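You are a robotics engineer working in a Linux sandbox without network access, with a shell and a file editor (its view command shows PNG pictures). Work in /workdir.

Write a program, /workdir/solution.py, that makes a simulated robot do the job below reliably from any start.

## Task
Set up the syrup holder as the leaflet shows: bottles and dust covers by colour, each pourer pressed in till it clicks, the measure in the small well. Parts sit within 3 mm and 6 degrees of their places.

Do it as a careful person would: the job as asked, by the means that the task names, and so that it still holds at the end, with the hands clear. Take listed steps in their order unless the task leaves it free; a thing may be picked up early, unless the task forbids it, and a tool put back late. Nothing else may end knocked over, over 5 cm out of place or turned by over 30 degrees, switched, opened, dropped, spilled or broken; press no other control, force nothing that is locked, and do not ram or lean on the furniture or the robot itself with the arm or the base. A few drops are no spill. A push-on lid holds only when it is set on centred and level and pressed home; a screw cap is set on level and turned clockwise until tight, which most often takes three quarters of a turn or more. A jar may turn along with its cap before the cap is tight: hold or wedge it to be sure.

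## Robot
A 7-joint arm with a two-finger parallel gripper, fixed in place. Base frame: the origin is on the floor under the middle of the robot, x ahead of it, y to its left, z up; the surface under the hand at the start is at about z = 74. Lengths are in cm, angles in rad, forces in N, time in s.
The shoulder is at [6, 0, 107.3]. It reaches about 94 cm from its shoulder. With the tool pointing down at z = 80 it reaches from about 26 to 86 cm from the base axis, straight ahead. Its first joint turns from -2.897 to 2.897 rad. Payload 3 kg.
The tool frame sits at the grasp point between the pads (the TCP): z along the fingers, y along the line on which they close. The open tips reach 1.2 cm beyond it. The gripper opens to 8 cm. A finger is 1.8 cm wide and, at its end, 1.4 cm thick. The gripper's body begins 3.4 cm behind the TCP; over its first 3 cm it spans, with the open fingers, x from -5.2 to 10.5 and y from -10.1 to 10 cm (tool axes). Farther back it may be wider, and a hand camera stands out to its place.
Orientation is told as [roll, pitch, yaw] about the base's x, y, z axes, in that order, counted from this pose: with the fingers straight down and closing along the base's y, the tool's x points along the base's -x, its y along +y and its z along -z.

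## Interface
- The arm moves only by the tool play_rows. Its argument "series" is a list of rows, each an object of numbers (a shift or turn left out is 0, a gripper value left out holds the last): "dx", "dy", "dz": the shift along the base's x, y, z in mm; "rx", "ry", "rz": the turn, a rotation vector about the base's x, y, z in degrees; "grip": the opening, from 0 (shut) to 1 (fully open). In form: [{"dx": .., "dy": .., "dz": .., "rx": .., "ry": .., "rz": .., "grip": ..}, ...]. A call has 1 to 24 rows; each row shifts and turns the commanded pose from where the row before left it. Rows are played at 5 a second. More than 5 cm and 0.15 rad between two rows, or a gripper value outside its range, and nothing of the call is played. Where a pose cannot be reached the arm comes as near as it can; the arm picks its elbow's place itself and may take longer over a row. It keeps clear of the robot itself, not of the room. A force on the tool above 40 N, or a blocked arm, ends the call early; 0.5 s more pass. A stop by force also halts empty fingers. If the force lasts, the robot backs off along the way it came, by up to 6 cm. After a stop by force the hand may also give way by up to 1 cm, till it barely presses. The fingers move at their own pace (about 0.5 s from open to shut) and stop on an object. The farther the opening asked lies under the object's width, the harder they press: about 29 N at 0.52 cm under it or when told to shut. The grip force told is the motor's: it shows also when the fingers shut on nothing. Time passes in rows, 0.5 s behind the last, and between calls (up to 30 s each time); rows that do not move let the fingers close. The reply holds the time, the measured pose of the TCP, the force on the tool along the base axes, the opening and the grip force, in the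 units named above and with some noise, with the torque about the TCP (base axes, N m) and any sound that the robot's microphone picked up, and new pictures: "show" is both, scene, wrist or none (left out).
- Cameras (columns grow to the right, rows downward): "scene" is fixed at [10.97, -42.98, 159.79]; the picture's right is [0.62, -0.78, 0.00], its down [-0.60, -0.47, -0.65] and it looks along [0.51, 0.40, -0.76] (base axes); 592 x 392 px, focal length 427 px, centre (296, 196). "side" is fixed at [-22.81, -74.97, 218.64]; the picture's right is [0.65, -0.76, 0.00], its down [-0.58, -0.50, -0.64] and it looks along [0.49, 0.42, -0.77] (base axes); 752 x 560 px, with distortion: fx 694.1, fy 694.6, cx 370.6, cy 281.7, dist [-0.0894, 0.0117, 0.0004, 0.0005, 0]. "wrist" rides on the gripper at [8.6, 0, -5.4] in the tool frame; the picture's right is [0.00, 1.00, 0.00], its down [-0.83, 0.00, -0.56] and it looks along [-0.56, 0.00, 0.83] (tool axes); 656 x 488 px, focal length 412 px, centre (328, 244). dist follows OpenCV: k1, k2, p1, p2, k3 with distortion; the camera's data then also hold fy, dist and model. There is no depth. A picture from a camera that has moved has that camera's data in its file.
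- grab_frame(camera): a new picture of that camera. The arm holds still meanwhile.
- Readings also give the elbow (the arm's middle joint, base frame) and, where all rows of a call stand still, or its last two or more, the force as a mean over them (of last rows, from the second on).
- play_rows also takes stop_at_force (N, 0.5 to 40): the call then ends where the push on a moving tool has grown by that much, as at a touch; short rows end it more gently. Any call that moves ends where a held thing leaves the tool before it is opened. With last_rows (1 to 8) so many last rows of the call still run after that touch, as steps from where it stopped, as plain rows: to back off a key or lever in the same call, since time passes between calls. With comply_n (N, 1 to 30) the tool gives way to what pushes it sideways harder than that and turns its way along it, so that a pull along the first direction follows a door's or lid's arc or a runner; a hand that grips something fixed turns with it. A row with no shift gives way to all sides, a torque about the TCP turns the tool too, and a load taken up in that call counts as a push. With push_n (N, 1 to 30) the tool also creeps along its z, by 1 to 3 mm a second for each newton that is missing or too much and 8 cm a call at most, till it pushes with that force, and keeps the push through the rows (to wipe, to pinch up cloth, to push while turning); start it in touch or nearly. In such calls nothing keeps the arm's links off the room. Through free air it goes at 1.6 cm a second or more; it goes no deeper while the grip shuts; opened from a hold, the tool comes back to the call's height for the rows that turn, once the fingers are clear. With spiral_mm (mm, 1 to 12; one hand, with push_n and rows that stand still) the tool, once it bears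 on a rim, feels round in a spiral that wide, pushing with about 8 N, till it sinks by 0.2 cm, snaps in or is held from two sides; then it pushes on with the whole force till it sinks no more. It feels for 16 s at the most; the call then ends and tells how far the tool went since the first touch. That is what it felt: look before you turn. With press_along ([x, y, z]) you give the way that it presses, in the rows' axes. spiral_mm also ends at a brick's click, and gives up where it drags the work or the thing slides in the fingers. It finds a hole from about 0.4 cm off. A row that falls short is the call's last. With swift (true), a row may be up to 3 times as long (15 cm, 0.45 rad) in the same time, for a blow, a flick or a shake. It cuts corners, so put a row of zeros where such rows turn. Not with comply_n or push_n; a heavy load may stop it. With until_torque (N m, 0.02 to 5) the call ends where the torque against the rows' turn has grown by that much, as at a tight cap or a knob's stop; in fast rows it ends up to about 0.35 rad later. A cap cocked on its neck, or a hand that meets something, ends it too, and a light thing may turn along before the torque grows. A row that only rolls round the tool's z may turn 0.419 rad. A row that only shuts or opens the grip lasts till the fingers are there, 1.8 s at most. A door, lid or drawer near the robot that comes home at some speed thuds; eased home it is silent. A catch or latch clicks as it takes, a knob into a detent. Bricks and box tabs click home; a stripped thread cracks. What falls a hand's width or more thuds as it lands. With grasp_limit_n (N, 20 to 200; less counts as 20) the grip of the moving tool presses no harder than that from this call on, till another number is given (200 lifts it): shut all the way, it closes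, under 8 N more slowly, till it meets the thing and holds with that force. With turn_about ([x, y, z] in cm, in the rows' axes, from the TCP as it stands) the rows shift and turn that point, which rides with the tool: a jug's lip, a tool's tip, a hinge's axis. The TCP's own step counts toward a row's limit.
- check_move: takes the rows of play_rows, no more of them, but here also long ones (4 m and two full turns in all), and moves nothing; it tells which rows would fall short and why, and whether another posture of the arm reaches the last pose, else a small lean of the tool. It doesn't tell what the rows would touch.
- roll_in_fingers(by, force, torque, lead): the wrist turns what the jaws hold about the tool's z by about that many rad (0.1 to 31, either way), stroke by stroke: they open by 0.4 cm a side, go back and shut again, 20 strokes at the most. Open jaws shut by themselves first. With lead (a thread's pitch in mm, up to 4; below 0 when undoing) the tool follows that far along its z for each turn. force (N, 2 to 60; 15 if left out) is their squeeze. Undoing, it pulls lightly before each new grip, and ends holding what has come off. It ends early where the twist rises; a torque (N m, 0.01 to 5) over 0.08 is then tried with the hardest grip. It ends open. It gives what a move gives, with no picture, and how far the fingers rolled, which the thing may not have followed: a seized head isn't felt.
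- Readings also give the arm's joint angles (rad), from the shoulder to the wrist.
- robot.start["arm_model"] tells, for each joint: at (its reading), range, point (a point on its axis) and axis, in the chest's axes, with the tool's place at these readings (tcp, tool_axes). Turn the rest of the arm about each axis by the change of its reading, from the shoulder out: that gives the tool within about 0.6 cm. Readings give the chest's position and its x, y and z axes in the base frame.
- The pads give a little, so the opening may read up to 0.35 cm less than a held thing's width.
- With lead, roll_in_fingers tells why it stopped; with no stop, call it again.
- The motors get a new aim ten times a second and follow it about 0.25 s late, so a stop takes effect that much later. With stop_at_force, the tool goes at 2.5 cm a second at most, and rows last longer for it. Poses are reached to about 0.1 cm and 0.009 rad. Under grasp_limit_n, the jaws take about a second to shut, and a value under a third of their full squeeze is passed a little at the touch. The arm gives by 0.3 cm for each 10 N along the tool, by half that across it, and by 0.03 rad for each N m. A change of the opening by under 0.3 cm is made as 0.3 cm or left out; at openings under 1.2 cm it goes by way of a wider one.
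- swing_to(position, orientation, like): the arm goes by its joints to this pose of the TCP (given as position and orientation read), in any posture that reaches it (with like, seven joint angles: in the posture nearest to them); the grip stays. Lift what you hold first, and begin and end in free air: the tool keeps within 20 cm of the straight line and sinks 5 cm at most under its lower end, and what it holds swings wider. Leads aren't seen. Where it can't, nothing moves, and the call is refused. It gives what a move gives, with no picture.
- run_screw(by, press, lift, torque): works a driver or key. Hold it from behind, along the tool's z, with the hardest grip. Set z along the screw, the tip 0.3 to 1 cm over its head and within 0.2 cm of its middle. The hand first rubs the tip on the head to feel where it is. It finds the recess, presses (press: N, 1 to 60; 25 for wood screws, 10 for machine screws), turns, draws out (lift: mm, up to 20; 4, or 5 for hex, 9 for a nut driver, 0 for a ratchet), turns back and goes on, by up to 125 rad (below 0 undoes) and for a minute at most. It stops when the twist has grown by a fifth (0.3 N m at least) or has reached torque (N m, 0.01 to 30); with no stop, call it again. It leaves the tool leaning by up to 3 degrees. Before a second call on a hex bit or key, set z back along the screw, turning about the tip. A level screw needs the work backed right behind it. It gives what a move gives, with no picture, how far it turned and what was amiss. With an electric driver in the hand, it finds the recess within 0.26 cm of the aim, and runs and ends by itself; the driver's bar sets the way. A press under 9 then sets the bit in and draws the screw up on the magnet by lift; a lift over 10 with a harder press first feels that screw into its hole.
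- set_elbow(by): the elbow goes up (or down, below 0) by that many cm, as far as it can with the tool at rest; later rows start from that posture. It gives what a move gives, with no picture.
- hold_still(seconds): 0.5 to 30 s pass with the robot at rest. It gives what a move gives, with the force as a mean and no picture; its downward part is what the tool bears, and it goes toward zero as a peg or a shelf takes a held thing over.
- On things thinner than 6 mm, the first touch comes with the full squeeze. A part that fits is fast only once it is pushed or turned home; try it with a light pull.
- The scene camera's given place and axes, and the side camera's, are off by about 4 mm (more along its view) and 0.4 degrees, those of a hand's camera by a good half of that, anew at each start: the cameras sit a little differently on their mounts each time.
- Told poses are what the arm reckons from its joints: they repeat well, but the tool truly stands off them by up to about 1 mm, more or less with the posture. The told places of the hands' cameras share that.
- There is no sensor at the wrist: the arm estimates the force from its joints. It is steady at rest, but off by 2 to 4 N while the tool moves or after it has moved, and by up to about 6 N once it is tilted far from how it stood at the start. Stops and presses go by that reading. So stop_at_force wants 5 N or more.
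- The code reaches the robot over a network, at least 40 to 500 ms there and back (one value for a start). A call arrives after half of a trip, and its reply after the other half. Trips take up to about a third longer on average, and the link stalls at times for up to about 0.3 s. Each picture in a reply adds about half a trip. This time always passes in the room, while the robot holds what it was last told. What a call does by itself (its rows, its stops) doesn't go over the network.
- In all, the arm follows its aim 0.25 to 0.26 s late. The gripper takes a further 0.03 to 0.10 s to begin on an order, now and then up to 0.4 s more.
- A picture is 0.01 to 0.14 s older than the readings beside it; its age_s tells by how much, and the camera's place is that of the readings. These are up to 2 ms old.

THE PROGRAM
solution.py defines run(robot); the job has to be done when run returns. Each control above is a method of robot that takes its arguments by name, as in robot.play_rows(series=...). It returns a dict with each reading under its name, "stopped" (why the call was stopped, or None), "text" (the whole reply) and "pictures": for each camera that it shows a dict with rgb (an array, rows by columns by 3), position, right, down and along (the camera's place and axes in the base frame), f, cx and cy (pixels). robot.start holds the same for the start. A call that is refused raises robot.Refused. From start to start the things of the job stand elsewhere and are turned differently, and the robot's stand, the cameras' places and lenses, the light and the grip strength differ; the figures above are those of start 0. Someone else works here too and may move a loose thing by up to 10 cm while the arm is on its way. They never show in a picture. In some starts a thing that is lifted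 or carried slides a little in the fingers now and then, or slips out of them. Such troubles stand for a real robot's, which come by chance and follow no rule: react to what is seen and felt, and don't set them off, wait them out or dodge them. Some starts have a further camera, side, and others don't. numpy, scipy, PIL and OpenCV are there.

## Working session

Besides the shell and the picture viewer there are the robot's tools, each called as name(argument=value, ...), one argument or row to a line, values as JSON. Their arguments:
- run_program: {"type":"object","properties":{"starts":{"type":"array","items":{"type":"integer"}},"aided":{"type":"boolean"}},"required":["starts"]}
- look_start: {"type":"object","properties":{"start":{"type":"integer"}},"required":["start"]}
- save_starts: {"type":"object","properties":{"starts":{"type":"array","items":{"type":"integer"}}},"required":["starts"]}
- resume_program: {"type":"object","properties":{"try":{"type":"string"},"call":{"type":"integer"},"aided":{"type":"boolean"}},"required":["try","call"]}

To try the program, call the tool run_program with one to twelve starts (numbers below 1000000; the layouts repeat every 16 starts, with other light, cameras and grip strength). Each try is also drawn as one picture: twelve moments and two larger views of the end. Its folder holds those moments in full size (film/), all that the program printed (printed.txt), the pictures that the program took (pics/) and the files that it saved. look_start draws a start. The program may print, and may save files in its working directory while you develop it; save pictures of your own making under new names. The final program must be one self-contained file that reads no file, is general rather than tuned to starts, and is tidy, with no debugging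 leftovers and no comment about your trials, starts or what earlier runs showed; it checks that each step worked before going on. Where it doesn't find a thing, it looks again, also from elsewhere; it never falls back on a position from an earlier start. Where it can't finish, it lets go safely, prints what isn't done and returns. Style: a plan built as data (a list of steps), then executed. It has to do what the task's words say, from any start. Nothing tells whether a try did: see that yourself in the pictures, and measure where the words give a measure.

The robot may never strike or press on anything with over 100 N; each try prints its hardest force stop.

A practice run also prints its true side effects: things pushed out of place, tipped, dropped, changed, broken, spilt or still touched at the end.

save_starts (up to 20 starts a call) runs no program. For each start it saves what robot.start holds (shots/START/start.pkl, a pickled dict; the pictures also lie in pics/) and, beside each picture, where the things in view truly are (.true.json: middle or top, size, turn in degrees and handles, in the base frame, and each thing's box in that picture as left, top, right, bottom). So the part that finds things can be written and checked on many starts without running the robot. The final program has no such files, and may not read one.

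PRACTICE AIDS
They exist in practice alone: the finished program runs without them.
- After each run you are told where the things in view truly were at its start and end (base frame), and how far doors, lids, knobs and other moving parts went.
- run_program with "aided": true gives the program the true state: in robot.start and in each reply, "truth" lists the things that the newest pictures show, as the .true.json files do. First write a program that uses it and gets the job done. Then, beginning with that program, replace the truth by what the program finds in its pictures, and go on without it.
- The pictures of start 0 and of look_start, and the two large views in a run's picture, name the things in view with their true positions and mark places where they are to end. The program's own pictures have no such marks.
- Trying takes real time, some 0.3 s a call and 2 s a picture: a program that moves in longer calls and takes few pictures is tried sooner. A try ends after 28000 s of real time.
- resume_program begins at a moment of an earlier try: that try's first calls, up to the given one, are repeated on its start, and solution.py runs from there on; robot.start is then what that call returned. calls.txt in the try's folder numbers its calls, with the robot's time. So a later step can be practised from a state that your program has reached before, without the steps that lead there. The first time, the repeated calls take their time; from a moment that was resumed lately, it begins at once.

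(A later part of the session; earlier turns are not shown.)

View /workdir/v/ends.png

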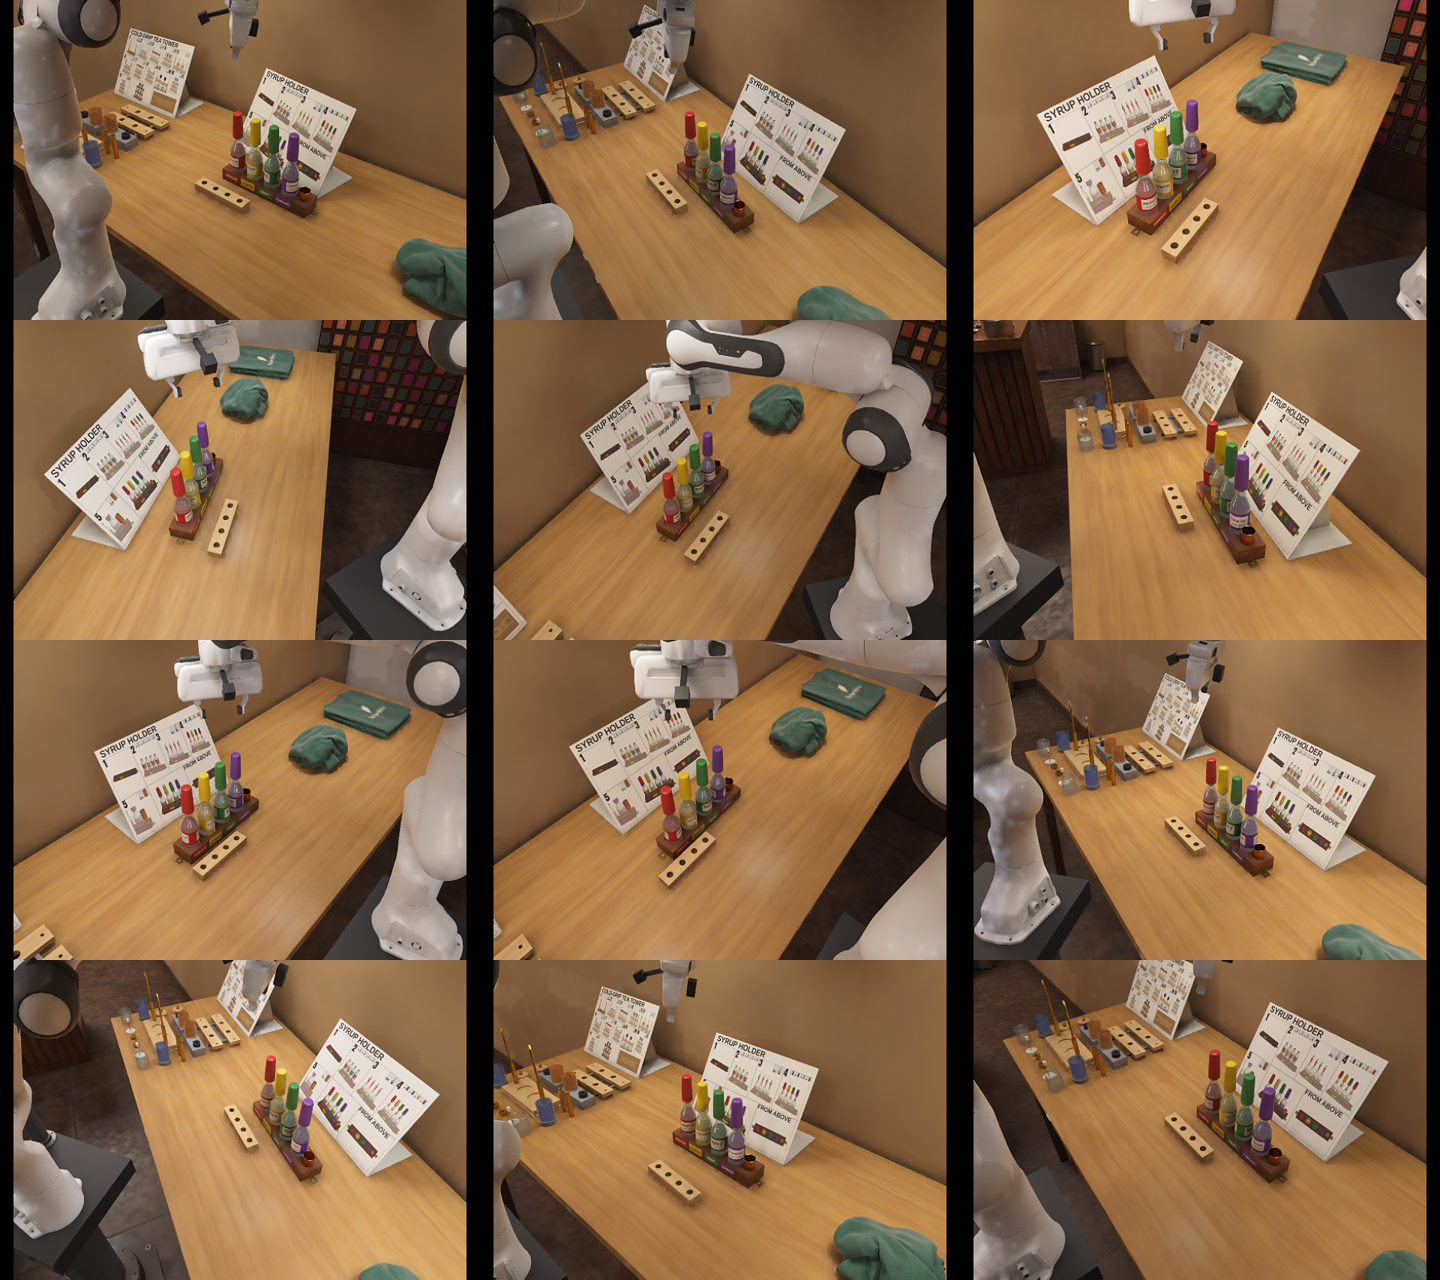

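View /workdir/v/b.png

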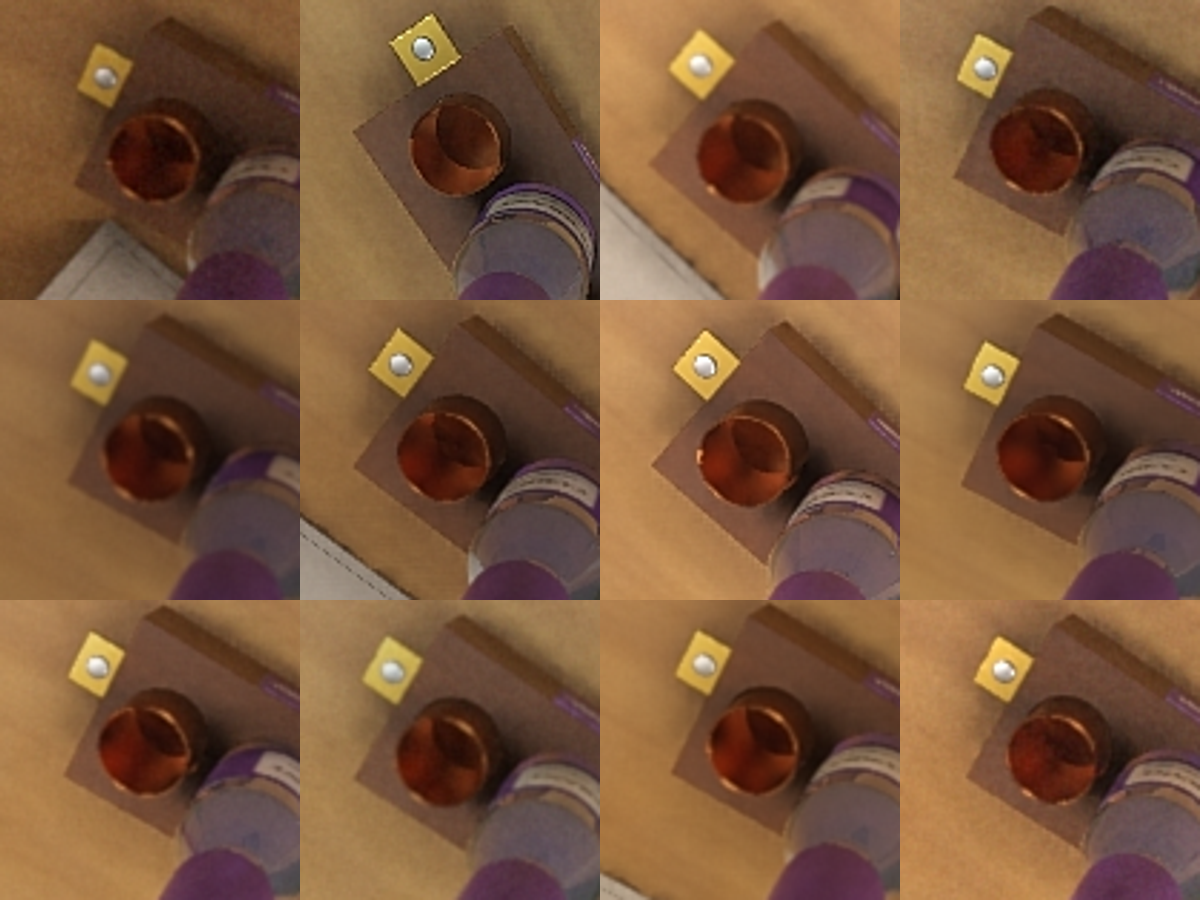

